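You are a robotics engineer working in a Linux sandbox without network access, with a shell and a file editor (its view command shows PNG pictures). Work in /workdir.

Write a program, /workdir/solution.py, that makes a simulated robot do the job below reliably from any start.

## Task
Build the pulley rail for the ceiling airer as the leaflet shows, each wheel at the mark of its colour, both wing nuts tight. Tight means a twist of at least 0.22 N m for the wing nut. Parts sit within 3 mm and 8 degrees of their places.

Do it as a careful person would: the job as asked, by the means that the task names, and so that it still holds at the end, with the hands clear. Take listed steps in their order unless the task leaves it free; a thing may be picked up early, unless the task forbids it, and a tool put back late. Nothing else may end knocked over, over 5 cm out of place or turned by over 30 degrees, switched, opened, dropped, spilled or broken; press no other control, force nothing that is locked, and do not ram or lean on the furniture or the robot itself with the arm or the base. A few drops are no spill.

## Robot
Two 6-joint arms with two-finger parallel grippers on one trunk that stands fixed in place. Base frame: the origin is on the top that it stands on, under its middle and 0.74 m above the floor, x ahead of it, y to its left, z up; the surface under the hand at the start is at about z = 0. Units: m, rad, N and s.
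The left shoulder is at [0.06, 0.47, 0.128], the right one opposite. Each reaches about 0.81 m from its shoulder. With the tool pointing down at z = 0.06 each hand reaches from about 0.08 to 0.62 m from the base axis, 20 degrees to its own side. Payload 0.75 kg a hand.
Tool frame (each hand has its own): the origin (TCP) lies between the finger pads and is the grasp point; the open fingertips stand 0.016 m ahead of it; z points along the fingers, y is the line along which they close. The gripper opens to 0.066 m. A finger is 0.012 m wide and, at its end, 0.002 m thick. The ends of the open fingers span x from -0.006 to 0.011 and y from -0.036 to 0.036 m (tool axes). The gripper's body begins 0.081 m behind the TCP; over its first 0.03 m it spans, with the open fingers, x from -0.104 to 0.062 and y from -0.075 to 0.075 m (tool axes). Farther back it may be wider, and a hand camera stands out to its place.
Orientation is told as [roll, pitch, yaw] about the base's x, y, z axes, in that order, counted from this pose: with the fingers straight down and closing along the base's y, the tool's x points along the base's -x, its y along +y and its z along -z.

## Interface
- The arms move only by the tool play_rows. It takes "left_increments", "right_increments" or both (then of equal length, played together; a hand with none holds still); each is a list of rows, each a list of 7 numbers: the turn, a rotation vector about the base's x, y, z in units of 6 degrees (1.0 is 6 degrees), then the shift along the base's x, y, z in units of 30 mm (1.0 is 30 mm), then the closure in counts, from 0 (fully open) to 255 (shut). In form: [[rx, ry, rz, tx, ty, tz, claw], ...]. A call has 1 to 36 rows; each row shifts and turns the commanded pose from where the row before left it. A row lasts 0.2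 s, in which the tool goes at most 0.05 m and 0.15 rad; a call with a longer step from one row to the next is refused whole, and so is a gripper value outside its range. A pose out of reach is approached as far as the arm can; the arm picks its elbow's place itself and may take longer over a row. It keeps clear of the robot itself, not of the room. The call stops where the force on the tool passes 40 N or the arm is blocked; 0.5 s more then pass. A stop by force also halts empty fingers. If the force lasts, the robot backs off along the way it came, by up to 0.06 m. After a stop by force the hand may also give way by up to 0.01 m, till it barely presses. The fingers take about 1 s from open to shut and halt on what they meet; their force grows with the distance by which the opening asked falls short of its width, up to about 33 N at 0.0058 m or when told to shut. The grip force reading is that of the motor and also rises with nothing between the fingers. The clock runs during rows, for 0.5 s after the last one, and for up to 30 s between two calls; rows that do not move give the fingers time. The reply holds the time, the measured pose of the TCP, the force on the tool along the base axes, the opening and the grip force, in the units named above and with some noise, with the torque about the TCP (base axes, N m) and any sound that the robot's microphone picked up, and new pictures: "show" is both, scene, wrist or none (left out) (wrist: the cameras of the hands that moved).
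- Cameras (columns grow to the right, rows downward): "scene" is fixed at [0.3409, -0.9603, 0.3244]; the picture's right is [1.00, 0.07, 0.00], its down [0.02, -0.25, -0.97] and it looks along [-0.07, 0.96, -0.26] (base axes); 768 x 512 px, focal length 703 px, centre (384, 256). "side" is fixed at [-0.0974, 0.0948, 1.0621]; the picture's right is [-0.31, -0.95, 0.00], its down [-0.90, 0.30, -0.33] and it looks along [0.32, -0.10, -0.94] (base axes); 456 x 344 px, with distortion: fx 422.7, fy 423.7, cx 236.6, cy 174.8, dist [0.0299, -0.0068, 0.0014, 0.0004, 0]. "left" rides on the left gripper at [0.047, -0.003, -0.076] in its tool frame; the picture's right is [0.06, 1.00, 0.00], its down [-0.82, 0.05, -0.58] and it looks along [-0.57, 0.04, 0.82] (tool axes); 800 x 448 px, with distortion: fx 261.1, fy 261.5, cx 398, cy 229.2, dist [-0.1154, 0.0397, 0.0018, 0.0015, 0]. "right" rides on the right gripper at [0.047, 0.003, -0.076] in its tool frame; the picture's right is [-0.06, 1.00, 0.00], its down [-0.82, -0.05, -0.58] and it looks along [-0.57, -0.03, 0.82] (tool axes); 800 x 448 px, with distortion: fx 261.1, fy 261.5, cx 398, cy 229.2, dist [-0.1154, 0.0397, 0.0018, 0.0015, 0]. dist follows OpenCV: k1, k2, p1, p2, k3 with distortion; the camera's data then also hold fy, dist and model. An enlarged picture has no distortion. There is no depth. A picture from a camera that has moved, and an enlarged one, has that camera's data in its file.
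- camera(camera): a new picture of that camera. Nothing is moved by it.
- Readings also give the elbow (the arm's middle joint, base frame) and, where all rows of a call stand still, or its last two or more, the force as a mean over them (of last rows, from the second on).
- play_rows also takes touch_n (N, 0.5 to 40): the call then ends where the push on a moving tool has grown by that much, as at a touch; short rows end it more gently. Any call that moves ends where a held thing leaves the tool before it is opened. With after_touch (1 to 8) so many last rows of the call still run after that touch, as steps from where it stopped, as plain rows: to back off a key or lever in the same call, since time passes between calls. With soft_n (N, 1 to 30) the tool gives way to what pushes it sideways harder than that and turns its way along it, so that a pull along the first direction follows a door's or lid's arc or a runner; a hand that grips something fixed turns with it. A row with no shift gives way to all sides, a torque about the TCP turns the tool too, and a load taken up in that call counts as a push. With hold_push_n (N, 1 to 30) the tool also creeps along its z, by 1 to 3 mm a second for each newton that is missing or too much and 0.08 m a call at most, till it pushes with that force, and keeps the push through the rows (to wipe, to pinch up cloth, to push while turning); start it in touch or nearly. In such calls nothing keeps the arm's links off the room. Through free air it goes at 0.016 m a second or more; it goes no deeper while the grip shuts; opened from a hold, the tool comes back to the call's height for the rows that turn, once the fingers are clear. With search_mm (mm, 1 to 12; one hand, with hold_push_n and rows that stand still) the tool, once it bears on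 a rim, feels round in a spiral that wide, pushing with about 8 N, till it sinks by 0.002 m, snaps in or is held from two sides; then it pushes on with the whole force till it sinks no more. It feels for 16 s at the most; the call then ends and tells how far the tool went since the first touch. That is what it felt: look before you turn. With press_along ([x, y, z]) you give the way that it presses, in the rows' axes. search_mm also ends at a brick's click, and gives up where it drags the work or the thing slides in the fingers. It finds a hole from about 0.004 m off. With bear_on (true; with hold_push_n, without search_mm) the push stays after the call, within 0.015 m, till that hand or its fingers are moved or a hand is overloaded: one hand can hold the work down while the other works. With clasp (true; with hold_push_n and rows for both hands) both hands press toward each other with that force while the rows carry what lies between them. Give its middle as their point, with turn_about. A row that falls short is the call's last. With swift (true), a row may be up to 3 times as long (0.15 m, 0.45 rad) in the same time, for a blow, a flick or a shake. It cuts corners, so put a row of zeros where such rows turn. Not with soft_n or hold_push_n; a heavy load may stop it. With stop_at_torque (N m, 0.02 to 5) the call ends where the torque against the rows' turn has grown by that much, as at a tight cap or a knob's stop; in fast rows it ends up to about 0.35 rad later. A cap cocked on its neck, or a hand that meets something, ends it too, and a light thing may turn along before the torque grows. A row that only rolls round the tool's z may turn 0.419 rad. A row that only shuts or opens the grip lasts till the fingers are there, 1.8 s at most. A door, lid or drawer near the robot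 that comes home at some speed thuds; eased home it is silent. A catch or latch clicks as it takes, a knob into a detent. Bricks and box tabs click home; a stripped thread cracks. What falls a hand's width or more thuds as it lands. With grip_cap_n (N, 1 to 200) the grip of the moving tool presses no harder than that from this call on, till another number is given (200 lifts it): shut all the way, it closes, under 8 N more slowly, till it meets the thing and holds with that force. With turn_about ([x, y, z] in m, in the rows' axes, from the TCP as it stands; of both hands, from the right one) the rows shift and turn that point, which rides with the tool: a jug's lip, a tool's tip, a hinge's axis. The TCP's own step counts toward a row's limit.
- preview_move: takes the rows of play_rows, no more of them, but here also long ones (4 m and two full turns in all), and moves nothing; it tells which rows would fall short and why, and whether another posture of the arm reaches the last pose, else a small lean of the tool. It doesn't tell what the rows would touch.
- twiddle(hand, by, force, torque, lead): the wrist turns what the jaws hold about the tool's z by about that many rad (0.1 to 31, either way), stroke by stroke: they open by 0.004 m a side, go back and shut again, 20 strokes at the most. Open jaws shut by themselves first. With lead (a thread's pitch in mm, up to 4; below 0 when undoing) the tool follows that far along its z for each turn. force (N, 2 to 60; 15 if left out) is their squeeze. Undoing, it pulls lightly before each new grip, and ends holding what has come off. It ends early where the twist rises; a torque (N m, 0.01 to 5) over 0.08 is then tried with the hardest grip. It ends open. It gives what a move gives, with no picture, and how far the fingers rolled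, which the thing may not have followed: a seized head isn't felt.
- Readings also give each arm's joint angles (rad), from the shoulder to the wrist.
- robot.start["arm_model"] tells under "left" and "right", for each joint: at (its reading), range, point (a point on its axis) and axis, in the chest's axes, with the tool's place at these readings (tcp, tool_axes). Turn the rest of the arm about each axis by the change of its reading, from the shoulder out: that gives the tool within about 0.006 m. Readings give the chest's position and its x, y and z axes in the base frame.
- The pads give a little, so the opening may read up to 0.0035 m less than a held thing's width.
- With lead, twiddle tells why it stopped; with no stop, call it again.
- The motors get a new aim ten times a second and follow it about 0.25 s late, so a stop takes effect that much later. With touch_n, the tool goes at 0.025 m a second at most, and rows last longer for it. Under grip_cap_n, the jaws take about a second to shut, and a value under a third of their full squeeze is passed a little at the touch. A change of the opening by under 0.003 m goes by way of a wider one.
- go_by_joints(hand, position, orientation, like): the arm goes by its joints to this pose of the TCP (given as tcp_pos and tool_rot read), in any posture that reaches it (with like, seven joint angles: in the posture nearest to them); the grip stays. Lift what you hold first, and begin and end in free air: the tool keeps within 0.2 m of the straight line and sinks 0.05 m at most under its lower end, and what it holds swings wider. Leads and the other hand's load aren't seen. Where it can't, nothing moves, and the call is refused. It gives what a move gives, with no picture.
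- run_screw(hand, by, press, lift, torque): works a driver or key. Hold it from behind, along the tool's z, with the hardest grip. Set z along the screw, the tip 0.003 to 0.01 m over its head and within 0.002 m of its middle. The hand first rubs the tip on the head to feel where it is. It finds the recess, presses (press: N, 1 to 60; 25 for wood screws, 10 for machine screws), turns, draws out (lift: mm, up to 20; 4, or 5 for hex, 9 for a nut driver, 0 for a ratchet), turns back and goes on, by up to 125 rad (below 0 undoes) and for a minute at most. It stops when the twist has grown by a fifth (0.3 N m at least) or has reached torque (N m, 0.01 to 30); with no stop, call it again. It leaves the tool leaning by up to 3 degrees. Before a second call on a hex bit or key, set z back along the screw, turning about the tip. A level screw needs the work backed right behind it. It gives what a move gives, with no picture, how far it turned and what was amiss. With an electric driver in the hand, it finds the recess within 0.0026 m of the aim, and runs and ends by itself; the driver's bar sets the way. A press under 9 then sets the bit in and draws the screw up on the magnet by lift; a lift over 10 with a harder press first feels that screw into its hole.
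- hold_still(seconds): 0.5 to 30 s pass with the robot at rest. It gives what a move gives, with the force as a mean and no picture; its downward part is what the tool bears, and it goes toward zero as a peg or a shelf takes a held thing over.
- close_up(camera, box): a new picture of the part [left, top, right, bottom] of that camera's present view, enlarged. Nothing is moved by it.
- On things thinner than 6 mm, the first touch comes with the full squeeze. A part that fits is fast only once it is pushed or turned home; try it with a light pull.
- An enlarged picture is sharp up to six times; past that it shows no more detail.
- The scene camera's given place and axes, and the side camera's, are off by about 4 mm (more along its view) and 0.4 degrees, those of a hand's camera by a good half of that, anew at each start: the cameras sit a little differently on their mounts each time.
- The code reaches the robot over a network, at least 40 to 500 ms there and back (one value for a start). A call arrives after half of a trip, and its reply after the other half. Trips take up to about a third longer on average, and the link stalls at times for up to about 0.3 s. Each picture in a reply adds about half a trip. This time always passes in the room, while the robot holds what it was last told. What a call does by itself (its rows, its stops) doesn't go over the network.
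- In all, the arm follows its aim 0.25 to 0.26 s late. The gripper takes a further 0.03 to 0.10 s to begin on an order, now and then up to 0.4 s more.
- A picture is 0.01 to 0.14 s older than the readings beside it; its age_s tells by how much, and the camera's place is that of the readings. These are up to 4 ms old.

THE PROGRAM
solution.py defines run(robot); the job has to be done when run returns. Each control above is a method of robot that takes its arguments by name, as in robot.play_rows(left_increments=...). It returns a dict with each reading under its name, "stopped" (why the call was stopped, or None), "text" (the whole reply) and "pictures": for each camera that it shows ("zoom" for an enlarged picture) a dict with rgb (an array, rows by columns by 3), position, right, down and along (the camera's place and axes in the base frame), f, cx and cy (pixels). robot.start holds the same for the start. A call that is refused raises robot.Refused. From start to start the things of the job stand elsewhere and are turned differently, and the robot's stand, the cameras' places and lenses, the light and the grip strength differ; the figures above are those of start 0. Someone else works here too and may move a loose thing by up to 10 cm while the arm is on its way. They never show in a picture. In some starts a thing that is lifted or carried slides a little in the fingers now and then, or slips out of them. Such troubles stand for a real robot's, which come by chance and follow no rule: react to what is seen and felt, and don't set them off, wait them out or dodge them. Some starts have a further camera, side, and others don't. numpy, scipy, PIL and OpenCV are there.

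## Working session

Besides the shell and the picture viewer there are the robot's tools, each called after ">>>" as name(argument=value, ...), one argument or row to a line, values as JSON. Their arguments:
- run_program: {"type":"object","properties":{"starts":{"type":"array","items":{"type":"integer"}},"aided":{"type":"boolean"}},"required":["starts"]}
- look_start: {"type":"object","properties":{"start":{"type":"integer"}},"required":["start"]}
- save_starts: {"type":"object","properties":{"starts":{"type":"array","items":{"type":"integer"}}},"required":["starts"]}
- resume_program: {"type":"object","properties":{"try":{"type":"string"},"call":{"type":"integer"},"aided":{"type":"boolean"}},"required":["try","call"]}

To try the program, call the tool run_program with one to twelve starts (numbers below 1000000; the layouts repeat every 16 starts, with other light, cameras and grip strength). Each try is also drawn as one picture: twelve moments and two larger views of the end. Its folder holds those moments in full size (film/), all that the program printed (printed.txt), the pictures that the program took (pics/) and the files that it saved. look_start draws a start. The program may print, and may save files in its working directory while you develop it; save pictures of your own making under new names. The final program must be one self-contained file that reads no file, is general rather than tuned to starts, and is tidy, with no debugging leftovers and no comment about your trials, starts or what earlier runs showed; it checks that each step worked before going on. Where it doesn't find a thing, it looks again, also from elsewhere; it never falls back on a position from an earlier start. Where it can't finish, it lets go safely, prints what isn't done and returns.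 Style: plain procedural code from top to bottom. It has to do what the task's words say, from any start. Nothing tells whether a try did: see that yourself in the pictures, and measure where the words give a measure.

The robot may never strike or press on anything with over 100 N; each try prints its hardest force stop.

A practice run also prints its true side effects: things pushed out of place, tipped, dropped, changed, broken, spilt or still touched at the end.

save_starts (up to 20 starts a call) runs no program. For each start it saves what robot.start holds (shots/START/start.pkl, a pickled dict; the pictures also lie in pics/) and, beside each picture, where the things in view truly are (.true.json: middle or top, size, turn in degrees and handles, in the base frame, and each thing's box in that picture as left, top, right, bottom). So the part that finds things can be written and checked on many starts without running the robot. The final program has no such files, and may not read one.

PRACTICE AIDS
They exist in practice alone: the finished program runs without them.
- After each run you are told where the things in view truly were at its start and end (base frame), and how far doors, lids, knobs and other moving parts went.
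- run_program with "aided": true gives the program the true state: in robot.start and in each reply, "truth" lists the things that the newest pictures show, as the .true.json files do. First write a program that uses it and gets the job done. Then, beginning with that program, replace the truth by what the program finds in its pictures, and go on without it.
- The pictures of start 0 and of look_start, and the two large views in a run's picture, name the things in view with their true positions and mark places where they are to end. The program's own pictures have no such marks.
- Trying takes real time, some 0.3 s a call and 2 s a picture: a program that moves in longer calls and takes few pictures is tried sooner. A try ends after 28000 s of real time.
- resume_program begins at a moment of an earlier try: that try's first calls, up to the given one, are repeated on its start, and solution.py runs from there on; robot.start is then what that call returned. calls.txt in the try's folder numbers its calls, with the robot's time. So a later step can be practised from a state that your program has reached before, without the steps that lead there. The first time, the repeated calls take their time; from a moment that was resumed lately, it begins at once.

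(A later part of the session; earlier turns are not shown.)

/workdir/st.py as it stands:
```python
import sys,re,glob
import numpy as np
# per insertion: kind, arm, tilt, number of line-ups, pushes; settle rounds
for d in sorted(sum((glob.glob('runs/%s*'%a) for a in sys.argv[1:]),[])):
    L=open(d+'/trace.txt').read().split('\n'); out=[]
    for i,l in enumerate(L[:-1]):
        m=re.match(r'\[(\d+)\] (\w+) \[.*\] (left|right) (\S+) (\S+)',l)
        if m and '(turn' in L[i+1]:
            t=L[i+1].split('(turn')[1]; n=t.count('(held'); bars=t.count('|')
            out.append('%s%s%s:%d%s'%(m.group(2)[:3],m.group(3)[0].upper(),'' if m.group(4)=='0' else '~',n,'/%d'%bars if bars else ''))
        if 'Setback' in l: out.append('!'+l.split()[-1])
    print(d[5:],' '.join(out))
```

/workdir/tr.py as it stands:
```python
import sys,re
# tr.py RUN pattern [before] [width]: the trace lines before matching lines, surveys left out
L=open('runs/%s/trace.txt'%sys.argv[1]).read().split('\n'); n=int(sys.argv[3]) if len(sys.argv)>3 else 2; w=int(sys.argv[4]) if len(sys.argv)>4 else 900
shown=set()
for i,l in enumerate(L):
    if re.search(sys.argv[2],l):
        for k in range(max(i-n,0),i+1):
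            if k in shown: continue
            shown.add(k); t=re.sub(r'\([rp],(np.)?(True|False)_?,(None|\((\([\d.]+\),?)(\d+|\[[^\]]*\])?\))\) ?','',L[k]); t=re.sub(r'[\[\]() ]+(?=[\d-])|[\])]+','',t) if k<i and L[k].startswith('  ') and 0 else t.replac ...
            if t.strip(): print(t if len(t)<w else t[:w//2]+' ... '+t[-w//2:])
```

>>> run_program(
  starts=[14,15,16,18,19,20,21,22,23,24,27,28],
)

```text
start 14: the program ran to its end; ended at 1912 s after 912 calls; force stops 0; side effects: none; picture: runs/029_start14/film.png
truly, at the start (base frame, m): steel pulley rail middle [0.333, -0.064, 0.02], turned -86.0 degrees; white guide roller middle [0.482, -0.401, 0.009], turned 11.0 degrees; white guide roller middle [0.264, -0.181, 0.009], turned 36.0 degrees; white guide roller middle [0.287, -0.369, 0.009], turned 77.0 degrees; brass bush middle [0.273, 0.275, 0.009], turned 94.0 degrees; red pulley wheel middle [0.313, 0.196, 0.007], turned -98.0 degrees; brass bush middle [0.497, -0.024, 0.009], turned 35.0 degrees; yellow pulley wheel middle [0.081, 0.112, 0.007], turned 60.0 degrees; brass bush middle [0.18, 0.119, 0.009], turned 168.0 degrees; green pulley wheel middle [0.402, 0.275, 0.007], turned -114.0 degrees; brass bush middle [0.454, 0.159, 0.009], turned 176.0 degrees; blue pulley wheel middle [0.193, 0.306, 0.007], turned 97.0 degrees; teal cover plate middle [0.431, -0.07, 0.014], turned -90.0 degrees; black spacer middle [0.541, -0.309, 0.009], turned -66.0 degrees; orange fibre washer middle [0.431, -0.288, 0.016], turned -90.0 degrees; black spacer middle [0.263, -0.406, 0.009], turned 11.0 degrees
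truly, at the end (base frame, m): steel pulley rail middle [0.328, -0.07, 0.02], turned -87.0 degrees; white guide roller middle [0.351, -0.133, 0.014], turned 40.0 degrees; white guide roller middle [0.345, -0.005, 0.014], turned 67.0 degrees; brass bush middle [0.321, 0.026, 0.014], turned 76.0 degrees; red pulley wheel middle [0.321, 0.026, 0.014], turned -114.0 degrees; brass bush middle [0.331, -0.166, 0.014], turned 68.0 degrees; yellow pulley wheel middle [0.325, -0.038, 0.014], turned 59.0 degrees; brass bush middle [0.328, -0.102, 0.014], turned 137.0 degrees; green pulley wheel middle [0.328, -0.102, 0.014], turned -159.0 degrees; brass bush middle [0.325, -0.038, 0.014], turned 145.0 degrees; blue pulley wheel middle [0.331, -0.166, 0.014], turned 37.0 degrees; teal cover plate middle [0.326, -0.069, 0.025], turned -87.0 degrees; black spacer middle [0.319, 0.075, 0.014], turned -106.0 degrees; orange fibre washer middle [0.319, 0.074, 0.029], turned -88.0 degrees; black spacer middle [0.334, -0.214, 0.014], turned 39.0 degrees; orange fibre washer middle [0.334, -0.215, 0.029], turned -74.0 degrees
The rail is built and both wing nuts are tight.

start 15: the program ran to its end; ended at 1727 s after 906 calls; force stops 0; side effects: none; picture: runs/029_start15/film.png
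truly, at the start (base frame, m): steel pulley rail middle [0.257, -0.087, 0.02], turned 86.0 degrees; white guide roller middle [0.262, -0.408, 0.009], turned 74.0 degrees; white guide roller middle [0.346, -0.161, 0.009], turned -75.0 degrees; white guide roller middle [0.485, -0.34, 0.009], turned 119.0 degrees; brass bush middle [0.287, 0.161, 0.009], turned -82.0 degrees; red pulley wheel middle [0.327, 0.228, 0.007], turned -110.0 degrees; brass bush middle [0.41, 0.13, 0.009], turned -115.0 degrees; yellow pulley wheel middle [0.344, 0.155, 0.007], turned -76.0 degrees; brass bush middle [0.086, 0.015, 0.009], turned 105.0 degrees; green pulley wheel middle [0.307, 0.322, 0.007], turned 61.0 degrees; brass bush middle [0.269, 0.25, 0.009], turned 70.0 degrees; blue pulley wheel middle [0.099, 0.283, 0.007], turned -46.0 degrees; teal cover plate middle [0.405, -0.089, 0.014], turned -90.0 degrees; black spacer middle [0.329, -0.346, 0.009], turned 3.0 degrees; orange fibre washer middle [0.406, -0.307, 0.016], turned -90.0 degrees; black spacer middle [0.104, -0.141, 0.009], turned 31.0 degrees
truly, at the end (base frame, m): steel pulley rail middle [0.258, -0.085, 0.02], turned 86.0 degrees; white guide roller middle [0.233, -0.148, 0.014], turned 118.0 degrees; white guide roller middle [0.242, -0.02, 0.014], turned 0.0 degrees; white guide roller middle [0.238, -0.084, 0.014], turned 179.0 degrees; brass bush middle [0.262, -0.054, 0.014], turned -98.0 degrees; red pulley wheel middle [0.253, -0.181, 0.014], turned -141.0 degrees; brass bush middle [0.253, -0.181, 0.014], turned -144.0 degrees; yellow pulley wheel middle [0.258, -0.118, 0.014], turned -107.0 degrees; brass bush middle [0.258, -0.118, 0.014], turned 166.0 degrees; green pulley wheel middle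 [0.262, -0.054, 0.014], turned -60.0 degrees; brass bush middle [0.267, 0.01, 0.014], turned 25.0 degrees; blue pulley wheel middle [0.267, 0.01, 0.014], turned -61.0 degrees; teal cover plate middle [0.26, -0.086, 0.025], turned -94.0 degrees; black spacer middle [0.25, -0.231, 0.014], turned 17.0 degrees; orange fibre washer middle [0.269, 0.059, 0.029], turned -95.0 degrees; black spacer middle [0.27, 0.059, 0.014], turned 32.0 degrees
Setback: the bush does not go on its pin
Setback: the nut was not seen on its stud
The rail is built and both wing nuts are tight.

start 16: the program ran to its end; ended at 2522 s after 1075 calls; force stops 0; side effects: none; picture: runs/029_start16/film.png
truly, at the start (base frame, m): steel pulley rail middle [0.308, -0.046, 0.02], turned -92.0 degrees; white guide roller middle [0.205, -0.164, 0.009], turned 131.0 degrees; white guide roller middle [0.385, -0.408, 0.009], turned -20.0 degrees; white guide roller middle [0.476, -0.407, 0.009], turned 46.0 degrees; brass bush middle [0.179, 0.128, 0.009], turned -45.0 degrees; red pulley wheel middle [0.308, 0.182, 0.007], turned -115.0 degrees; brass bush middle [0.325, 0.286, 0.009], turned 27.0 degrees; yellow pulley wheel middle [0.069, 0.096, 0.007], turned -121.0 degrees; brass bush middle [0.237, 0.001, 0.009], turned 139.0 degrees; green pulley wheel middle [0.386, 0.319, 0.007], turned 168.0 degrees; brass bush middle [0.426, 0.15, 0.009], turned 123.0 degrees; blue pulley wheel middle [0.112, 0.234, 0.007], turned 12.0 degrees; teal cover plate middle [0.431, -0.078, 0.014], turned -90.0 degrees; black spacer middle [0.19, -0.252, 0.009], turned 164.0 degrees; orange fibre washer middle [0.432, -0.296, 0.016], turned -90.0 degrees; black spacer middle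 [0.215, -0.074, 0.009], turned -156.0 degrees
truly, at the end (base frame, m): steel pulley rail middle [0.312, -0.046, 0.02], turned -92.0 degrees; white guide roller middle [0.33, -0.11, 0.014], turned 24.0 degrees; white guide roller middle [0.332, -0.046, 0.014], turned 107.0 degrees; brass bush middle [0.309, -0.078, 0.014], turned -60.0 degrees; red pulley wheel middle [0.313, 0.05, 0.014], turned -131.0 degrees; brass bush middle [0.313, 0.05, 0.014], turned -5.0 degrees; yellow pulley wheel middle [0.311, -0.014, 0.014], turned 103.0 degrees; brass bush middle [0.307, -0.142, 0.014], turned 128.0 degrees; green pulley wheel middle [0.309, -0.078, 0.014], turned 33.0 degrees; brass bush middle [0.311, -0.014, 0.014], turned 108.0 degrees; blue pulley wheel middle [0.307, -0.142, 0.014], turned -3.0 degrees; teal cover plate middle [0.31, -0.045, 0.025], turned -92.0 degrees; black spacer middle [0.305, -0.191, 0.014], turned 149.0 degrees; orange fibre washer middle [0.315, 0.099, 0.029], turned -2.0 degrees; black spacer middle [0.315, 0.1, 0.014], turned -109.0 degrees; orange fibre washer middle [0.305, -0.19, 0.029], turned -76.0 degrees
Setback: the spacer was not gripped
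Setback: the nut was not seen on its stud
The rail is built and both wing nuts are tight.

start 18: the program ran to its end; ended at 1431 s after 725 calls; force stops 0; side effects: none; picture: runs/029_start18/film.png
truly, at the start (base frame, m): steel pulley rail middle [0.302, 0.0, 0.02], turned -90.0 degrees; white guide roller middle [0.219, -0.067, 0.009], turned -162.0 degrees; white guide roller middle [0.185, -0.338, 0.009], turned -56.0 degrees; white guide roller middle [0.087, -0.045, 0.009], turned -17.0 degrees; brass bush middle [0.369, -0.024, 0.009], turned 19.0 degrees; red pulley wheel middle [0.282, 0.281, 0.007], turned -118.0 degrees; brass bush middle [0.364, 0.253, 0.009], turned -147.0 degrees; yellow pulley wheel middle [0.126, 0.181, 0.007], turned -105.0 degrees; brass bush middle [0.548, 0.233, 0.009], turned -148.0 degrees; green pulley wheel middle [0.465, 0.302, 0.007], turned 68.0 degrees; brass bush middle [0.489, 0.233, 0.009], turned -136.0 degrees; blue pulley wheel middle [0.247, 0.39, 0.007], turned 125.0 degrees; teal cover plate middle [0.453, -0.002, 0.014], turned -93.0 degrees; black spacer middle [0.443, -0.35, 0.009], turned 106.0 degrees; orange fibre washer middle [0.442, -0.219, 0.016], turned -93.0 degrees; black spacer middle [0.203, -0.197, 0.009], turned -11.0 degrees
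truly, at the end (base frame, m): steel pulley rail middle [0.303, -0.001, 0.02], turned -90.0 degrees; white guide roller middle [0.322, -0.001, 0.014], turned -161.0 degrees; white guide roller middle [0.323, -0.064, 0.014], turned -27.0 degrees; white guide roller middle [0.322, 0.063, 0.014], turned -20.0 degrees; brass bush middle [0.301, -0.097, 0.014], turned 18.0 degrees; red pulley wheel middle [0.3, 0.095, 0.014], turned -132.0 degrees; brass bush middle [0.3, 0.095, 0.014], turned -177.0 degrees; yellow pulley wheel middle [0.301, 0.031, 0.014], turned -105.0 degrees; brass bush middle [0.301, 0.031, 0.014], turned 137.0 degrees; green pulley wheel middle [0.301, -0.033, 0.014], turned 8.0 degrees; brass bush middle [0.301, -0.033, 0.014], turned 180.0 degrees; blue pulley wheel middle [0.301, -0.097, 0.014], turned 4.0 degrees; teal cover plate middle [0.3, -0.001, 0.025], turned -90.0 degrees; black spacer middle [0.3, -0.146, 0.014], turned 151.0 degrees; orange fibre washer middle [0.3, 0.144, 0.029], turned -35.0 degrees; black spacer middle [0.3, 0.144, 0.014], turned 18.0 degrees
The rail is built and both wing nuts are tight.

start 19: the program ran to its end; ended at 2076 s after 1032 calls; force stops 0; side effects: none; picture: runs/029_start19/film.png
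truly, at the start (base frame, m): steel pulley rail middle [0.318, -0.049, 0.02], turned -83.0 degrees; white guide roller middle [0.089, -0.238, 0.009], turned -43.0 degrees; white guide roller middle [0.245, -0.308, 0.009], turned -161.0 degrees; white guide roller middle [0.355, -0.277, 0.009], turned 93.0 degrees; brass bush middle [0.229, -0.15, 0.009], turned 82.0 degrees; red pulley wheel middle [0.324, 0.183, 0.007], turned 106.0 degrees; brass bush middle [0.207, 0.17, 0.009], turned -12.0 degrees; yellow pulley wheel middle [0.135, -0.009, 0.007], turned -85.0 degrees; brass bush middle [0.5, 0.006, 0.009], turned -65.0 degrees; green pulley wheel middle [0.336, 0.262, 0.007], turned -113.0 degrees; brass bush middle [0.358, 0.324, 0.009], turned -144.0 degrees; blue pulley wheel middle [0.162, 0.259, 0.007], turned 94.0 degrees; teal cover plate middle [0.43, -0.05, 0.014], turned -90.0 degrees; black spacer middle [0.308, -0.277, 0.009], turned -15.0 degrees; orange fibre washer middle [0.43, -0.268, 0.016], turned -90.0 degrees; black spacer middle [0.509, -0.433, 0.009], turned -157.0 degrees
truly, at the end (base frame, m): steel pulley rail middle [0.318, -0.049, 0.02], turned -84.0 degrees; white guide roller middle [0.33, 0.017, 0.014], turned -58.0 degrees; white guide roller middle [0.345, -0.11, 0.014], turned -146.0 degrees; white guide roller middle [0.337, -0.047, 0.014], turned 153.0 degrees; brass bush middle [0.326, -0.145, 0.014], turned 66.0 degrees; red pulley wheel middle [0.305, 0.046, 0.014], turned 90.0 degrees; brass bush middle [0.312, -0.017, 0.014], turned -29.0 degrees; yellow pulley wheel middle [0.312, -0.017, 0.014], turned -26.0 degrees; brass bush middle [0.319, -0.081, 0.014], turned -95.0 degrees; green pulley wheel middle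 [0.319, -0.081, 0.014], turned -159.0 degrees; brass bush middle [0.305, 0.046, 0.014], turned -176.0 degrees; blue pulley wheel middle [0.327, -0.145, 0.014], turned 49.0 degrees; teal cover plate middle [0.316, -0.049, 0.025], turned -83.0 degrees; black spacer middle [0.299, 0.095, 0.014], turned 0.0 degrees; orange fibre washer middle [0.299, 0.095, 0.029], turned 6.0 degrees; black spacer middle [0.331, -0.193, 0.014], turned -113.0 degrees
Setback: the roller does not go on its pin
The rail is built and both wing nuts are tight.

start 20: the program ran to its end; ended at 1824 s after 974 calls; force stops 0; side effects: none; picture: runs/029_start20/film.png
truly, at the start (base frame, m): steel pulley rail middle [0.309, -0.031, 0.02], turned -93.0 degrees; white guide roller middle [0.157, -0.335, 0.009], turned 56.0 degrees; white guide roller middle [0.061, -0.274, 0.009], turned 166.0 degrees; white guide roller middle [0.219, -0.249, 0.009], turned -132.0 degrees; brass bush middle [0.202, -0.093, 0.009], turned -98.0 degrees; red pulley wheel middle [0.223, 0.189, 0.007], turned -71.0 degrees; brass bush middle [0.206, 0.014, 0.009], turned -152.0 degrees; yellow pulley wheel middle [0.205, 0.076, 0.007], turned 169.0 degrees; brass bush middle [0.415, 0.16, 0.009], turned -143.0 degrees; green pulley wheel middle [0.316, 0.241, 0.007], turned -81.0 degrees; brass bush middle [0.196, 0.269, 0.009], turned 178.0 degrees; blue pulley wheel middle [0.098, 0.131, 0.007], turned 71.0 degrees; teal cover plate middle [0.43, -0.05, 0.014], turned -90.0 degrees; black spacer middle [0.146, -0.056, 0.009], turned 167.0 degrees; orange fibre washer middle [0.43, -0.268, 0.016], turned -90.0 degrees; black spacer middle [0.357, -0.44, 0.009], turned -56.0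 degrees
truly, at the end (base frame, m): steel pulley rail middle [0.312, -0.036, 0.02], turned -93.0 degrees; white guide roller middle [0.328, -0.101, 0.014], turned 69.0 degrees; white guide roller middle [0.332, -0.037, 0.014], turned 135.0 degrees; white guide roller middle [0.336, 0.026, 0.014], turned -135.0 degrees; brass bush middle [0.305, -0.132, 0.014], turned -112.0 degrees; red pulley wheel middle [0.316, 0.06, 0.014], turned -72.0 degrees; brass bush middle [0.308, -0.068, 0.014], turned -151.0 degrees; yellow pulley wheel middle [0.312, -0.004, 0.014], turned 169.0 degrees; brass bush middle [0.312, -0.004, 0.014], turned -174.0 degrees; green pulley wheel middle [0.309, -0.068, 0.014], turned -113.0 degrees; brass bush middle [0.316, 0.06, 0.014], turned 177.0 degrees; blue pulley wheel middle [0.305, -0.132, 0.014], turned 41.0 degrees; teal cover plate middle [0.31, -0.036, 0.025], turned -93.0 degrees; black spacer middle [0.319, 0.109, 0.014], turned -179.0 degrees; orange fibre washer middle [0.319, 0.108, 0.029], turned -18.0 degrees; black spacer middle [0.302, -0.181, 0.014], turned -13.0 degrees
Setback: the nut was not seen on its stud
The rail is built and both wing nuts are tight.

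start 21: the program ran to its end; ended at 907 s after 474 calls; force stops 0; side effects: none; picture: runs/029_start21/film.png
truly, at the start (base frame, m): steel pulley rail middle [0.234, -0.078, 0.02], turned 88.0 degrees; white guide roller middle [0.447, -0.402, 0.009], turned 148.0 degrees; white guide roller middle [0.056, -0.331, 0.009], turned -100.0 degrees; white guide roller middle [0.501, -0.354, 0.009], turned -117.0 degrees; brass bush middle [0.088, 0.176, 0.009], turned 174.0 degrees; red pulley wheel middle [0.344, 0.071, 0.007], turned -122.0 degrees; brass bush middle [0.446, 0.269, 0.009], turned -5.0 degrees; yellow pulley wheel middle [0.27, 0.169, 0.007], turned -92.0 degrees; brass bush middle [0.508, 0.251, 0.009], turned 61.0 degrees; green pulley wheel middle [0.365, 0.28, 0.007], turned 44.0 degrees; brass bush middle [0.369, 0.166, 0.009], turned 41.0 degrees; blue pulley wheel middle [0.177, 0.155, 0.007], turned -74.0 degrees; teal cover plate middle [0.458, 0.009, 0.014], turned -88.0 degrees; black spacer middle [0.337, -0.233, 0.009], turned 27.0 degrees; orange fibre washer middle [0.466, -0.209, 0.016], turned -88.0 degrees; black spacer middle [0.211, -0.329, 0.009], turned 38.0 degrees
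truly, at the end (base frame, m): steel pulley rail middle [0.234, -0.079, 0.02], turned 88.0 degrees; white guide roller middle [0.213, -0.143, 0.014], turned -150.0 degrees; white guide roller middle [0.216, -0.015, 0.014], turned -115.0 degrees; white guide roller middle [0.215, -0.079, 0.014], turned -58.0 degrees; brass bush middle [0.236, -0.111, 0.014], turned -172.0 degrees; red pulley wheel middle [0.234, -0.175, 0.014], turned -106.0 degrees; brass bush middle [0.239, 0.016, 0.014], turned -51.0 degrees; yellow pulley wheel middle [0.236, -0.112, 0.014], turned -109.0 degrees; brass bush middle [0.237, -0.048, 0.014], turned 16.0 degrees; green pulley wheel middle [0.237, -0.048, 0.014], turned -15.0 degrees; brass bush middle [0.234, -0.175, 0.014], turned 3.0 degrees; blue pulley wheel middle [0.239, 0.017, 0.014], turned -73.0 degrees; teal cover plate middle [0.392, -0.027, 0.002], turned -90.0 degrees; black spacer middle [0.241, 0.066, 0.014], turned 59.0 degrees; orange fibre washer middle [0.466, -0.209, 0.016], turned -88.0 degrees; black spacer middle [0.232, -0.224, 0.014], turned 52.0 degrees
Setback: the plate slipped out of the fingers
Setback: the plate is not where it was
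Setback: the plate is not where it was
Setback: the plate is not where it was
Setback: the plate is not where it was
Not done: plate, washer, washer, nut, nut

start 22: the program ran to its end; ended at 1840 s after 904 calls; force stops 0; side effects: none; picture: runs/029_start22/film.png
truly, at the start (base frame, m): steel pulley rail middle [0.311, -0.006, 0.02], turned -89.0 degrees; white guide roller middle [0.173, -0.014, 0.009], turned 145.0 degrees; white guide roller middle [0.417, -0.347, 0.009], turned -169.0 degrees; white guide roller middle [0.246, -0.007, 0.009], turned 143.0 degrees; brass bush middle [0.152, -0.064, 0.009], turned -12.0 degrees; red pulley wheel middle [0.341, 0.219, 0.007], turned -99.0 degrees; brass bush middle [0.404, 0.241, 0.009], turned -72.0 degrees; yellow pulley wheel middle [0.188, 0.17, 0.007], turned 121.0 degrees; brass bush middle [0.4, 0.378, 0.009], turned 130.0 degrees; green pulley wheel middle [0.348, 0.301, 0.007], turned -112.0 degrees; brass bush middle [0.067, 0.21, 0.009], turned 74.0 degrees; blue pulley wheel middle [0.229, 0.324, 0.007], turned 32.0 degrees; teal cover plate middle [0.451, -0.004, 0.014], turned -85.0 degrees; black spacer middle [0.161, -0.115, 0.009], turned 6.0 degrees; orange fibre washer middle [0.471, -0.221, 0.016], turned -85.0 degrees; black spacer middle [0.09, -0.159, 0.009], turned 63.0 degrees
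truly, at the end (base frame, m): steel pulley rail middle [0.313, -0.004, 0.02], turned -89.0 degrees; white guide roller middle [0.333, -0.004, 0.014], turned 146.0 degrees; white guide roller middle [0.334, -0.068, 0.014], turned -124.0 degrees; white guide roller middle [0.332, 0.06, 0.014], turned 160.0 degrees; brass bush middle [0.313, -0.1, 0.014], turned -26.0 degrees; red pulley wheel middle [0.309, 0.091, 0.014], turned -113.0 degrees; brass bush middle [0.311, 0.028, 0.014], turned -119.0 degrees; yellow pulley wheel middle [0.311, 0.028, 0.014], turned 121.0 degrees; brass bush middle [0.309, 0.091, 0.014], turned 114.0 degrees; green pulley wheel middle [0.312, -0.036, 0.014], turned -156.0 degrees; brass bush middle [0.312, -0.036, 0.014], turned 90.0 degrees; blue pulley wheel middle [0.313, -0.1, 0.014], turned 3.0 degrees; teal cover plate middle [0.311, -0.004, 0.025], turned -89.0 degrees; black spacer middle [0.308, 0.14, 0.014], turned 19.0 degrees; orange fibre washer middle [0.308, 0.141, 0.029], turned 9.0 degrees; black spacer middle [0.314, -0.15, 0.014], turned 19.0 degrees
Setback: no washer was found
The rail is built and both wing nuts are tight.

start 23: the program ran to its end; ended at 1738 s after 920 calls; force stops 0; side effects: none; picture: runs/029_start23/film.png
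truly, at the start (base frame, m): steel pulley rail middle [0.302, -0.046, 0.02], turned -78.0 degrees; white guide roller middle [0.17, -0.324, 0.009], turned 33.0 degrees; white guide roller middle [0.379, -0.419, 0.009], turned -7.0 degrees; white guide roller middle [0.276, -0.291, 0.009], turned 162.0 degrees; brass bush middle [0.096, 0.326, 0.009], turned 47.0 degrees; red pulley wheel middle [0.356, 0.185, 0.007], turned -80.0 degrees; brass bush middle [0.293, 0.328, 0.009], turned 117.0 degrees; yellow pulley wheel middle [0.258, 0.197, 0.007], turned -113.0 degrees; brass bush middle [0.108, 0.032, 0.009], turned -41.0 degrees; green pulley wheel middle [0.429, 0.287, 0.007], turned 86.0 degrees; brass bush middle [0.662, 0.204, 0.009], turned 63.0 degrees; blue pulley wheel middle [0.177, 0.205, 0.007], turned -10.0 degrees; teal cover plate middle [0.443, -0.022, 0.014], turned -89.0 degrees; black spacer middle [0.27, -0.429, 0.009], turned -159.0 degrees; orange fibre washer middle [0.446, -0.24, 0.016], turned -89.0 degrees; black spacer middle [0.313, -0.369, 0.009], turned -154.0 degrees
truly, at the end (base frame, m): steel pulley rail middle [0.302, -0.047, 0.02], turned -78.0 degrees; white guide roller middle [0.321, -0.043, 0.014], turned 34.0 degrees; white guide roller middle [0.335, -0.105, 0.014], turned 69.0 degrees; white guide roller middle [0.308, 0.02, 0.014], turned 132.0 degrees; brass bush middle [0.293, -0.016, 0.014], turned 48.0 degrees; red pulley wheel middle [0.28, 0.046, 0.014], turned -96.0 degrees; brass bush middle [0.28, 0.046, 0.014], turned 118.0 degrees; yellow pulley wheel middle [0.293, -0.016, 0.014], turned -128.0 degrees; brass bush middle [0.321, -0.141, 0.014], turned -27.0 degrees; green pulley wheel middle [0.307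, -0.078, 0.014], turned 41.0 degrees; brass bush middle [0.307, -0.078, 0.014], turned 32.0 degrees; blue pulley wheel middle [0.321, -0.141, 0.014], turned -39.0 degrees; teal cover plate middle [0.3, -0.047, 0.025], turned -78.0 degrees; black spacer middle [0.331, -0.189, 0.014], turned -128.0 degrees; orange fibre washer middle [0.27, 0.094, 0.029], turned -78.0 degrees; black spacer middle [0.269, 0.094, 0.014], turned -79.0 degrees
The rail is built and both wing nuts are tight.

start 24: the program ran to its end; ended at 1774 s after 875 calls; force stops 0; side effects: none; picture: runs/029_start24/film.png
truly, at the start (base frame, m): steel pulley rail middle [0.289, -0.131, 0.02], turned -94.0 degrees; white guide roller middle [0.339, -0.528, 0.009], turned -104.0 degrees; white guide roller middle [0.128, -0.342, 0.009], turned -84.0 degrees; white guide roller middle [0.301, -0.515, 0.009], turned -46.0 degrees; brass bush middle [0.192, -0.145, 0.009], turned -26.0 degrees; red pulley wheel middle [0.244, 0.124, 0.007], turned 93.0 degrees; brass bush middle [0.51, 0.136, 0.009], turned -7.0 degrees; yellow pulley wheel middle [0.116, -0.087, 0.007], turned 171.0 degrees; brass bush middle [0.372, 0.038, 0.009], turned 78.0 degrees; green pulley wheel middle [0.326, 0.231, 0.007], turned -176.0 degrees; brass bush middle [0.236, 0.204, 0.009], turned 150.0 degrees; blue pulley wheel middle [0.17, 0.178, 0.007], turned -165.0 degrees; teal cover plate middle [0.43, -0.15, 0.014], turned -90.0 degrees; black spacer middle [0.339, -0.388, 0.009], turned -49.0 degrees; orange fibre washer middle [0.43, -0.368, 0.016], turned -90.0 degrees; black spacer middle [0.421, -0.574, 0.009], turned -150.0 degrees
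truly, at the end (base frame, m): steel pulley rail middle [0.289, -0.132, 0.02], turned -95.0 degrees; white guide roller middle [0.303, -0.197, 0.014], turned -14.0 degrees; white guide roller middle [0.314, -0.069, 0.014], turned -69.0 degrees; white guide roller middle [0.309, -0.133, 0.014], turned 43.0 degrees; brass bush middle [0.279, -0.227, 0.014], turned -57.0 degrees; red pulley wheel middle [0.294, -0.036, 0.014], turned 94.0 degrees; brass bush middle [0.289, -0.1, 0.014], turned -67.0 degrees; yellow pulley wheel middle [0.289, -0.1, 0.014], turned -174.0 degrees; brass bush middle [0.284, -0.163, 0.014], turned 92.0 degrees; green pulley wheel middle [0.284, -0.163, 0.014], turned -177.0 degrees; brass bush middle [0.294, -0.036, 0.014], turned 150.0 degrees; blue pulley wheel middle [0.279, -0.227, 0.014], turned 165.0 degrees; teal cover plate middle [0.286, -0.131, 0.025], turned -95.0 degrees; black spacer middle [0.298, 0.013, 0.014], turned -4.0 degrees; orange fibre washer middle [0.299, 0.013, 0.029], turned -116.0 degrees; black spacer middle [0.276, -0.276, 0.014], turned -90.0 degrees
Setback: the nut was not seen on its stud
Setback: the nut was not seen on its stud
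Setback: the nut was not seen on its stud
The rail is built and both wing nuts are tight.

start 27: the program ran to its end; ended at 1851 s after 846 calls; force stops 0; side effects: none; picture: runs/029_start27/film.png
truly, at the start (base frame, m): steel pulley rail middle [0.31, -0.067, 0.02], turned -82.0 degrees; white guide roller middle [0.23, -0.144, 0.009], turned 147.0 degrees; white guide roller middle [0.223, -0.412, 0.009], turned 180.0 degrees; white guide roller middle [0.156, -0.155, 0.009], turned 61.0 degrees; brass bush middle [0.325, 0.345, 0.009], turned 131.0 degrees; red pulley wheel middle [0.338, 0.206, 0.007], turned -129.0 degrees; brass bush middle [0.039, 0.256, 0.009], turned 141.0 degrees; yellow pulley wheel middle [0.115, -0.027, 0.007], turned 13.0 degrees; brass bush middle [0.515, 0.239, 0.009], turned -94.0 degrees; green pulley wheel middle [0.255, 0.166, 0.007], turned 84.0 degrees; brass bush middle [0.44, 0.147, 0.009], turned 100.0 degrees; blue pulley wheel middle [0.203, 0.085, 0.007], turned 64.0 degrees; teal cover plate middle [0.438, -0.074, 0.014], turned -86.0 degrees; black spacer middle [0.138, -0.09, 0.009], turned -79.0 degrees; orange fibre washer middle [0.453, -0.291, 0.016], turned -86.0 degrees; black spacer middle [0.114, -0.182, 0.009], turned 134.0 degrees
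truly, at the end (base frame, m): steel pulley rail middle [0.308, -0.069, 0.02], turned -83.0 degrees; white guide roller middle [0.32, -0.003, 0.014], turned 177.0 degrees; white guide roller middle [0.336, -0.13, 0.014], turned -105.0 degrees; white guide roller middle [0.328, -0.066, 0.014], turned 78.0 degrees; brass bush middle [0.294, 0.026, 0.014], turned 166.0 degrees; red pulley wheel middle [0.294, 0.027, 0.014], turned -144.0 degrees; brass bush middle [0.302, -0.037, 0.014], turned 154.0 degrees; yellow pulley wheel middle [0.302, -0.037, 0.014], turned 119.0 degrees; brass bush middle [0.31, -0.101, 0.014], turned -93.0 degrees; green pulley wheel middle [0.31, -0.101, 0.014], turned 68.0 degrees; brass bush middle [0.319, -0.164, 0.014], turned 39.0 degrees; blue pulley wheel middle [0.319, -0.164, 0.014], turned 31.0 degrees; teal cover plate middle [0.305, -0.068, 0.025], turned -83.0 degrees; black spacer middle [0.288, 0.075, 0.014], turned -65.0 degrees; orange fibre washer middle [0.287, 0.075, 0.029], turned -78.0 degrees; black spacer middle [0.325, -0.212, 0.014], turned 103.0 degrees
The rail is built and both wing nuts are tight.

start 28: the program ran to its end; ended at 2343 s after 1215 calls; force stops 0; side effects: none; picture: runs/029_start28/film.png
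truly, at the start (base frame, m): steel pulley rail middle [0.296, -0.057, 0.02], turned -91.0 degrees; white guide roller middle [0.216, -0.282, 0.009], turned 171.0 degrees; white guide roller middle [0.237, 0.034, 0.009], turned 107.0 degrees; white guide roller middle [0.353, -0.141, 0.009], turned -173.0 degrees; brass bush middle [0.655, 0.143, 0.009], turned 107.0 degrees; red pulley wheel middle [0.338, 0.169, 0.007], turned 161.0 degrees; brass bush middle [0.434, 0.311, 0.009], turned 27.0 degrees; yellow pulley wheel middle [0.171, 0.146, 0.007], turned -120.0 degrees; brass bush middle [0.18, 0.225, 0.009], turned -71.0 degrees; green pulley wheel middle [0.433, 0.193, 0.007], turned 166.0 degrees; brass bush middle [0.469, 0.263, 0.009], turned 68.0 degrees; blue pulley wheel middle [0.277, 0.27, 0.007], turned 94.0 degrees; teal cover plate middle [0.449, -0.044, 0.014], turned -93.0 degrees; black spacer middle [0.119, -0.271, 0.009], turned -58.0 degrees; orange fibre washer middle [0.436, -0.262, 0.016], turned -93.0 degrees; black spacer middle [0.305, -0.373, 0.009], turned 80.0 degrees
truly, at the end (base frame, m): steel pulley rail middle [0.297, -0.057, 0.02], turned -91.0 degrees; white guide roller middle [0.316, -0.121, 0.014], turned -158.0 degrees; white guide roller middle [0.319, 0.007, 0.014], turned 109.0 degrees; white guide roller middle [0.317, -0.057, 0.014], turned -144.0 degrees; red pulley wheel middle [0.297, 0.039, 0.014], turned 148.0 degrees; brass bush middle [0.297, 0.039, 0.014], turned 44.0 degrees; yellow pulley wheel middle [0.296, -0.025, 0.014], turned -120.0 degrees; brass bush middle [0.295, -0.089, 0.014], turned -87.0 degrees; green pulley wheel middle [0.295, -0.089, 0.014], turned 120.0 degrees; blue pulley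 wheel middle [0.293, -0.153, 0.014], turned 49.0 degrees; teal cover plate middle [0.295, -0.057, 0.025], turned -91.0 degrees; black spacer middle [0.298, 0.089, 0.014], turned -12.0 degrees; orange fibre washer middle [0.298, 0.088, 0.029], turned -7.0 degrees; black spacer middle [0.292, -0.202, 0.014], turned 112.0 degrees; orange fibre washer middle [0.293, -0.201, 0.029], turned -78.0 degrees; wing nut middle [0.298, 0.088, 0.041], turned 17.0 degrees
Setback: the nut was not seen on its stud
Setback: the nut was not seen on its stud
Setback: the nut was not seen on its stud
Setback: the nut was not seen on its stud
Setback: the nut was not seen on its stud
Setback: the nut was not seen on its stud
Not done: nut
```

```bash
cd /workdir; python3 st.py 029; for s in 15 16 20 24 28; do echo == $s; python3 tr.py 029_start$s 'nut was not seen' 1 700 | cut -c1-720; done
```

```text
029_start14 spaR~:1 spaR:1 rolR:2/4 rolR:5/1 rolR:1 busL:1/1 busL~:3/1 busR~:4/1 busR~:4/1 redL:1 yelL~:1 greR:1 bluR:1 plaR:1/1 wasR~:1 wasR:1 nutL:1/1 nutR:1/1
029_start15 spaR~:1 spaR:2/1 rolR:2 rolR:1 rolR:2/1 busL:1 busL~:1/1 busL~:6/3 !pin busR~:1/1 busR:1/1 redR:2 yelL~:2/2 greL~:1 bluL:1 plaR:1 wasR~:1 wasR:2 nutR:1/2 !stud nutR:1
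029_start16 !gripped spaR~:6/11 spaR:3 rolR~:1/1 rolR:3 rolR:2/2 busL:2 busL:1 busL~:1 busR:2/3 redL:1/1 yelL:1/1 greL~:1 bluR:1 plaR:2/3 wasL:2/1 wasR:3/3 nutL:1/1 nutR:1/1 !stud
029_start18 spaL:1 spaR:1/2 rolL~:2 rolR:1 rolR:1 busL:1 busL:2 busL~:1 busR:1/1 redL:1/1 yelL:1/1 greL~:1 bluL~:1 plaR~:1/2 wasL:1 wasR:1 nutL:1 nutR:1
029_start19 spaR~:2/1 spaR:2 rolR~:6/2 !pin rolL:3/5 rolR:1/1 rolR:1 busL:1/1 busL:1/2 busL~:2/1 busR:1 redL:3/1 yelR:4/2 greL~:1/3 bluR:1/1 plaR~:2/3 wasL:1 wasR:1/1 nutL:1/1 nutR:1
029_start20 spaL:2/3 spaR:4/2 rolR~:2 rolR:4/1 rolR:1 busL:1 busL:2/1 busR:1/1 busR:3/2 redL:1 yelL:1/2 greL~:1/1 bluR~:1/1 plaR~:1 wasL:2/2 wasR:2/1 nutL:1 !stud nutR:1/3
029_start21 spaR~:1 spaR:1 rolR~:1/1 rolR:1 rolR:1 busL:1 busL:2/1 busL~:2 busR:1/2 redR~:1 yelL~:1/1 greL:1 bluL:1 plaL~:0 !fingers !was !was !was !was
029_start22 spaL~:1/1 spaR:1 rolL:3/3 rolR:1/1 rolR:1 busL:1 busL:5/1 busL~:3/2 busR:1 redL:1 yelL:1 greL~:2 bluL~:1 plaR~:2 !found wasL:2/1 wasR:2 nutL:1 nutR:1
029_start23 spaR~:1/1 spaR:1 rolR:3/4 rolR:2/1 rolR:3/1 busL:3 busL:2/2 busR:1 busR~:1 redL:1 yelL:5/3 greL~:1/1 bluR:2/1 plaR~:1/1 wasR~:1 wasR:1 nutL:1/1 nutR:1
029_start24 spaR:1 spaR:1 rolR:1 rolR:1 rolR:1 busL~:3/2 busL~:1/1 busR~:1 busR:3/1 redL~:1 yelR:3 greR:1/1 bluR:1 plaR:1 wasR:1 wasR:1 nutR:1 !stud !stud nutR:1 !stud
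029_start27 spaL~:1 spaR:1 rolR:1 rolR:1 rolR:3/1 busL:5/5 busL~:1/2 busL~:1/1 busR:1/2 redL:1 yelR:1 greL~:1/1 bluR~:2/1 plaR:2/3 wasR~:1/1 wasR:1 nutL:1 nutR:1/2
029_start28 spaR~:1/1 spaR:1/1 rolL:6/7 rolR:2 rolR:2/1 busL:1/1 busL:1/1 busL~:1/3 busR:2 redL:3/1 yelL:4/5 greL~:1/1 bluR:1 plaR~:1/1 wasL:1 wasR:1 nutL:1 !stud nutR:1/1 !stud !stud !stud !stud !stud
== 15
    (see,(0.63),-0.1,-0.2,0.1,0.4,0.3) 0.4/7/0.5 0.2/4/0.5 (at,0.6,1.3,-0.4) (gap,0.0157) (turn,-60) (rail,(0.94),0)) (held,(0.71),-0.1,0. ,-0.7,0.1,-0. ,-0.7) (stud,(0.56),0.7,0.3) touched | touched | 2.2/7/0.4 1.4/2/0.5 0.9/2/0.4 (tip,-0.8,0.1,8.8,[1.1,2.4,3.6 (stroke,0.08,False,0.4,2. ,8. ) (rail,(0.81),0)) (see,(0.53),0.5,1.1,0.8,0.2,0. ) (see, ... (2.0),0.1,False) (see,(0.62),0.2,-0.3,-0.6,-0.3,0.2) (N,(33.8),(1.9),0.14,False) (see,(0.78),-0.1,0.1,-0.7,-0.1,-0. ) (N,(33.2),(1.9),0.14,False) (see,(0.61),-0.1,-0. ,-0.7,-0.3,0. ) (N,(32.5),(2.0),-0.27,True) 0.11 0.22 0.31 0.33 0.34 0.4 0.46 (see,(0.78),0.4,0.1,-0.7,0.1,0.2) (see,(0.57),-0.8,-0.3,1.2,-0.4,0.1) (see,(0.78),0.3,-0.6,-0.8,0. ,-0.4)
[734] Setback: the nut was not seen on its stud
== 16
    (see,(0.6),-0.4,-0.2,0.5,0.3,-0.1) (see,(0.74),-0.1,0. ,-0.2,0.2,0.2) 1.7/8/0.3 0.6/3/0.1 (at,0.4,0.9,0.5) (gap,0.0159) (turn,120) (rail,(0.97),0)) (held,(0.76),1.1,-0.1,0.2,0.1,0.1,-0.8) (stud,(0.69),0.6,-0.1) 0.6/8/0.4 0.7/2/0.2 1.4/1/0.4 1.0/-1/0.2 | 0.2/8/0.2 0.4/2/0.4 (tip,-0.2,0.4,8.4,[2.4,-0.5,5.8 (stroke,0.15,False,1.1,1.5,7.6) (rail,(0 ... N,(33.5),(1.9),0.12,False) (see,(0.54),-0.2,0.6,0.1,0.2,0.1) (N,(33.6),(1.8),0.12,False) (see,(0.58),0.6,-0.9,-1.1,0.1,-0.1) (N,(32.5),(2.0),-0.19,True) 0.19 0.2 0.19 0.23 0.22 0.23 0.18 0.2 0.16 0.15 0.14 0.24 0.26 0.29 0.3 0.34 0.39 0.39 0.51 (see,(0.76),0.8,1.2,-0.3,0. ,-0.2) (see,(0.53),-2.3,-0.6,1.6,-0.1,0.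 ) (see,(0.71),0.5,0.3,-1.4,0.3,-0.1)
[1029] Setback: the nut was not seen on its stud
== 20
    (see,(0.82),-0.3,1.2,2.5,0.1,-0.1) 1.7/7/0.2 2.0/2/0.3 0.3/1/0.3 (at,0.3,-1.2,1.6) (gap,0.0159) (turn,60) (rail,(0.97),0)) (held,(0.72),0.4,0. ,-0.1,0.4,0.2,-0.7) (stud,(0.68),0.4,0.2) 0.9/6/0.2 0.5/4/0.2 (tip,0.1,0.2,8.5,[-0.5,0.0,9.2 (stroke,0.09,False,4.6,-2.4,7.3) (rail,(0.89),5)) (see,(0.55),1.3,-0.2,0.2,0.5,0. ) (see,(0.68),0.4,0.3,1.8,0. ... .1,-0.2,-0.7,0.3,0. ) (N,(33.5),(0.9),0.1,False) (see,(0.7),0. ,-0.1,-0.3,0.3,-0. ) (N,(33.2),(0.9),0.06,False) (see,(0.78),-0.2,-0.1,-0.9,0.1,-0.1) (N,(32.3),(0.9),-0.15,True) 0.16 0.16 0.15 0.2 0.17 0.18 0.17 0.26 0.26 0.31 0.39 0.32 0.35 0.44 (see,(0.81),0.8,-0.1,-0.3,0.1,-0. ) (see,(0.58),-0.4,0.2,0.3,0.1,-0.1) (see,(0.8),-0.2,-0. ,0.2,0.4,0.3)
[767] Setback: the nut was not seen on its stud
== 24
    (see,(0.78),2. ,0.5,2.7,-0.1,-0.2) (see,(0.64),-0. ,-0.1,-0.2,-0.1,-0. ) 1.0/7/0.1 0.9/3/0.1 (at,0.1,0.1,0.9) (gap,0.0154) (turn,120) (rail,(0.92),0)) (held,(0.52),0.1,-0.7,0. ,0.1,-0.1,-1. ) (stud,(0.68),0.8,-0.7) 0.6/7/0.5 0.3/4/0.7 (tip,0.4,0.2,8.5,[1.1,2.2,8.8 (stroke,0.08,False,1.1,1.2,7.9) (rail,(0.89),1)) (see,(0.78),0.7,-0.5,0.1,0.5,-0. ... ) (N,(33.8),(2.0),0.18,False) (see,(0.77),0.1,0.4,-0.6,0.4,0.2) (N,(33.2),(2.1),0.06,False) (see,(0.66),-0. ,0. ,-0.7,0.2,-0.2) (N,(32.4),(2.1),-0.13,True) 0.19 0.19 0.21 0.19 0.21 0.21 0.13 0.17 0.11 0.19 0.26 0.24 0.29 0.3 0.35 0.33 0.39 0.46 (see,(0.85),0.3,-0.2,-0.4,0.2,-0.3) (see,(0.54),-0.9,-0.3,1.8,0.1,0.1) (see,(0.66),0.7,0.2,-1.4,0.3,-0.2)
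[626] Setback: the nut was not seen on its stud
    (see,(0.87),1. ,-0.2,-5. ,0.1,-0.3) (see,(0.56),-1.1,-0.2,1.8,0.1,-0. ) (see,(0.71),0.6,-0.1,-1.6,0.4,-0.2)
[654] Setback: the nut was not seen on its stud
    (see,(0.82),-0.1,0. ,-0.1,0.3,-0.5) 0.7/7/0.4 1.9/3/0.1 0.3/2/0.5 (at,0.5,0.3,0.6) (gap,0.0159) (turn,120) (rail,(0.97),0)) (held,(0.75),0.1,-0.6,0.7,0.1,-0. ,-0.5) (stud,(0.54),0.5,-0.6) 0.8/7/0.1 0.6/4/0.2 0.4/2/0.2 (tip,0.2,0.2,8.6,[-3.4,-1.2,15.6 (stroke,0.13,False,0.3,0.3,7. ) (rail,(0.93),1)) (see,(0.79),0.6,0.2,0.2,-0.4,0.2) (see,(0.78),-0.2,-1.5,2.6,0.2,-0. ) (N,(39.6),(2.0),0.06,False) (see,(0.81),-0. ,-0.2,-0.7,0.1,-0. ) (see,(0.73),0.4,0.2,-0.6,-0.3,0.4) (N,(38.4),(1.9),0.12,False) (see,(0.8),-0.4,-0.1,-0.2,-0.2,-0.4) (N,(38.2),(2.0),0.08,False) (see,(0.63),-0.1,-0.2,-0.7,-0.2,-0.4) (see,(0.82),-0.2,0.3,0. ,-0. ,0.1) (see,(0.62),0.2,-0.2,-0.1,-0. ,-0.3)
[759] Setback: the nut was not seen on its stud
== 28
    (see,(0.86),0.2,1.3,1.8,-0.1,-0.1) 0.5/8/0.1 0.1/3/0.1 (at,0.6,0.6,-0. ) (gap,0.0157) (turn,60) (rail,(0.98),0)) (held,(0.75),-0.3,-0.5,-0.5,-0.2,-0. ,-0.7) (stud,(0.57),0.1,0.5) 1.5/7/0.1 0.1/3/0.2 (tip,1.9,0.1,10.6,[-1.5,0.5,9.0 (stroke,0.12,False,-0.2,-0.6,6.5) (rail,(0.92),1)) (see,(0.81),1.1,0. ,0.6,0.4,0.8) (see,(0.87),0.3,1.2,2.3,0. ,-0. ... (33.5),(2.2),0.08,False) (see,(0.7),-0. ,-0.1,-0.6,0.2,0.1) (N,(32.9),(2.2),0.1,False) (see,(0.82),0.1,-0.2,-0.3,0. ,-0.1) (N,(32.6),(2.1),-0.24,True) 0.19 0.25 0.17 0.15 0.24 0.21 0.18 0.19 0.19 0.19 0.14 0.16 0.2 0.2 0.29 0.27 0.33 0.38 0.34 0.44 (see,(0.73),1.8,-0.7,-0.4,0. ,0.3) (see,(0.5),-2.1,-1. ,4. ,-0.,-0.) (see,(0.9),1.9,0.3,-4.1,0.2,0.1)
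[864] Setback: the nut was not seen on its stud
    (see,(0.82),-0.2,-0.4,0.4,0.3,-0.1) 0.8/8/0.1 0.7/3/0.1 (at,-0.7,-1.3,1.4) (gap,0.0158) (turn,120) (rail,(0.98),0)) (held,(0.75),0.5,-0.2,0.2,-0. ,-0. ,-0.9) (stud,(0.53),0.3,0.4) 1.3/7/0.0 0.9/4/0.0 0.9/1/0.0 1.2/0/0.4 | 1.1/7/0.1 0.8/2/0.4 0.6/2/0.4 (tip,0.5,0.1,9. ,[1.5,2.3,8.4 (stroke,0.1,False,0.3,0.3,8.2) (rail,(0.93),0)) (see,(0.81),0.3, ... 0.1) (see,(0.77),0.3,0.2,-0.2,0.5,0.1) (N,(33.2),(1.9),0.12,False) (see,(0.59),-0.2,-0.3,-0.5,0.5,-0.1) (N,(32.7),(2.0),-0.17,True) 0.22 0.21 0.19 0.11 0.17 0.16 0.1 0.08 0.05 0.2 0.2 0.19 0.25 0.25 0.18 0.26 0.27 0.19 0.34 0.31 0.35 0.35 0.4 0.49 (see,(0.74),0.8,0.3,-0.3,0.4,0.2) (see,(0.59),-1.7,0.2,1.5,-0.,-0.) (see,(0.78),0.4,-0.2,-1.4,0.6,0.1)
[1072] Setback: the nut was not seen on its stud
    (see,(0.81),0.3,-0.2,-4.9,0.3,-0.2) (see,(0.56),-0.9,0.4,1.9,-0.1,0.4) (see,(0.7),0.5,0.2,-0.5,0.2,-0.1)
[1100] Setback: the nut was not seen on its stud
    (see,(0.81),0.3,-0.4,-4.8,0.3,-0.2) (see,(0.59),-1. ,0.6,1.8,0. ,0.2) (see,(0.77),0.4,-0.2,-1.5,0.6,-0. )
[1128] Setback: the nut was not seen on its stud
    (see,(0.82),0.1,-0.4,-5.2,0.3,0.1) (see,(0.58),-0.5,0.8,2. ,-0.2,-0. ) (N,(33.8),(2.0),-0.09,True) 0.33 0.5 (see,(0.77),2. ,-0.4,-1.1,0.6,0.5) (see,(0.58),-2.4,0.6,1.1,-0.4,-0.1) (see,(0.78),0.6,-0.3,-1.3,0.6,0.2)
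[1169] Setback: the nut was not seen on its stud
    (see,(0.83),0.2,-0.1,-4.8,0.2,0. ) (see,(0.58),-0.9,0.4,1.7,-0.1,-0.1) (N,(33.8),(2.0),-0.15,True) 0.21 0.27 0.09 0.46 (see,(0.77),2. ,-0.3,-1.1,0.4,0.4) (see,(0.57),-1.9,0.5,0.8,-0.1,-0.2) (see,(0.79),0.3,-0.5,-1.2,0.5,0.2)
[1212] Setback: the nut was not seen on its stud
```

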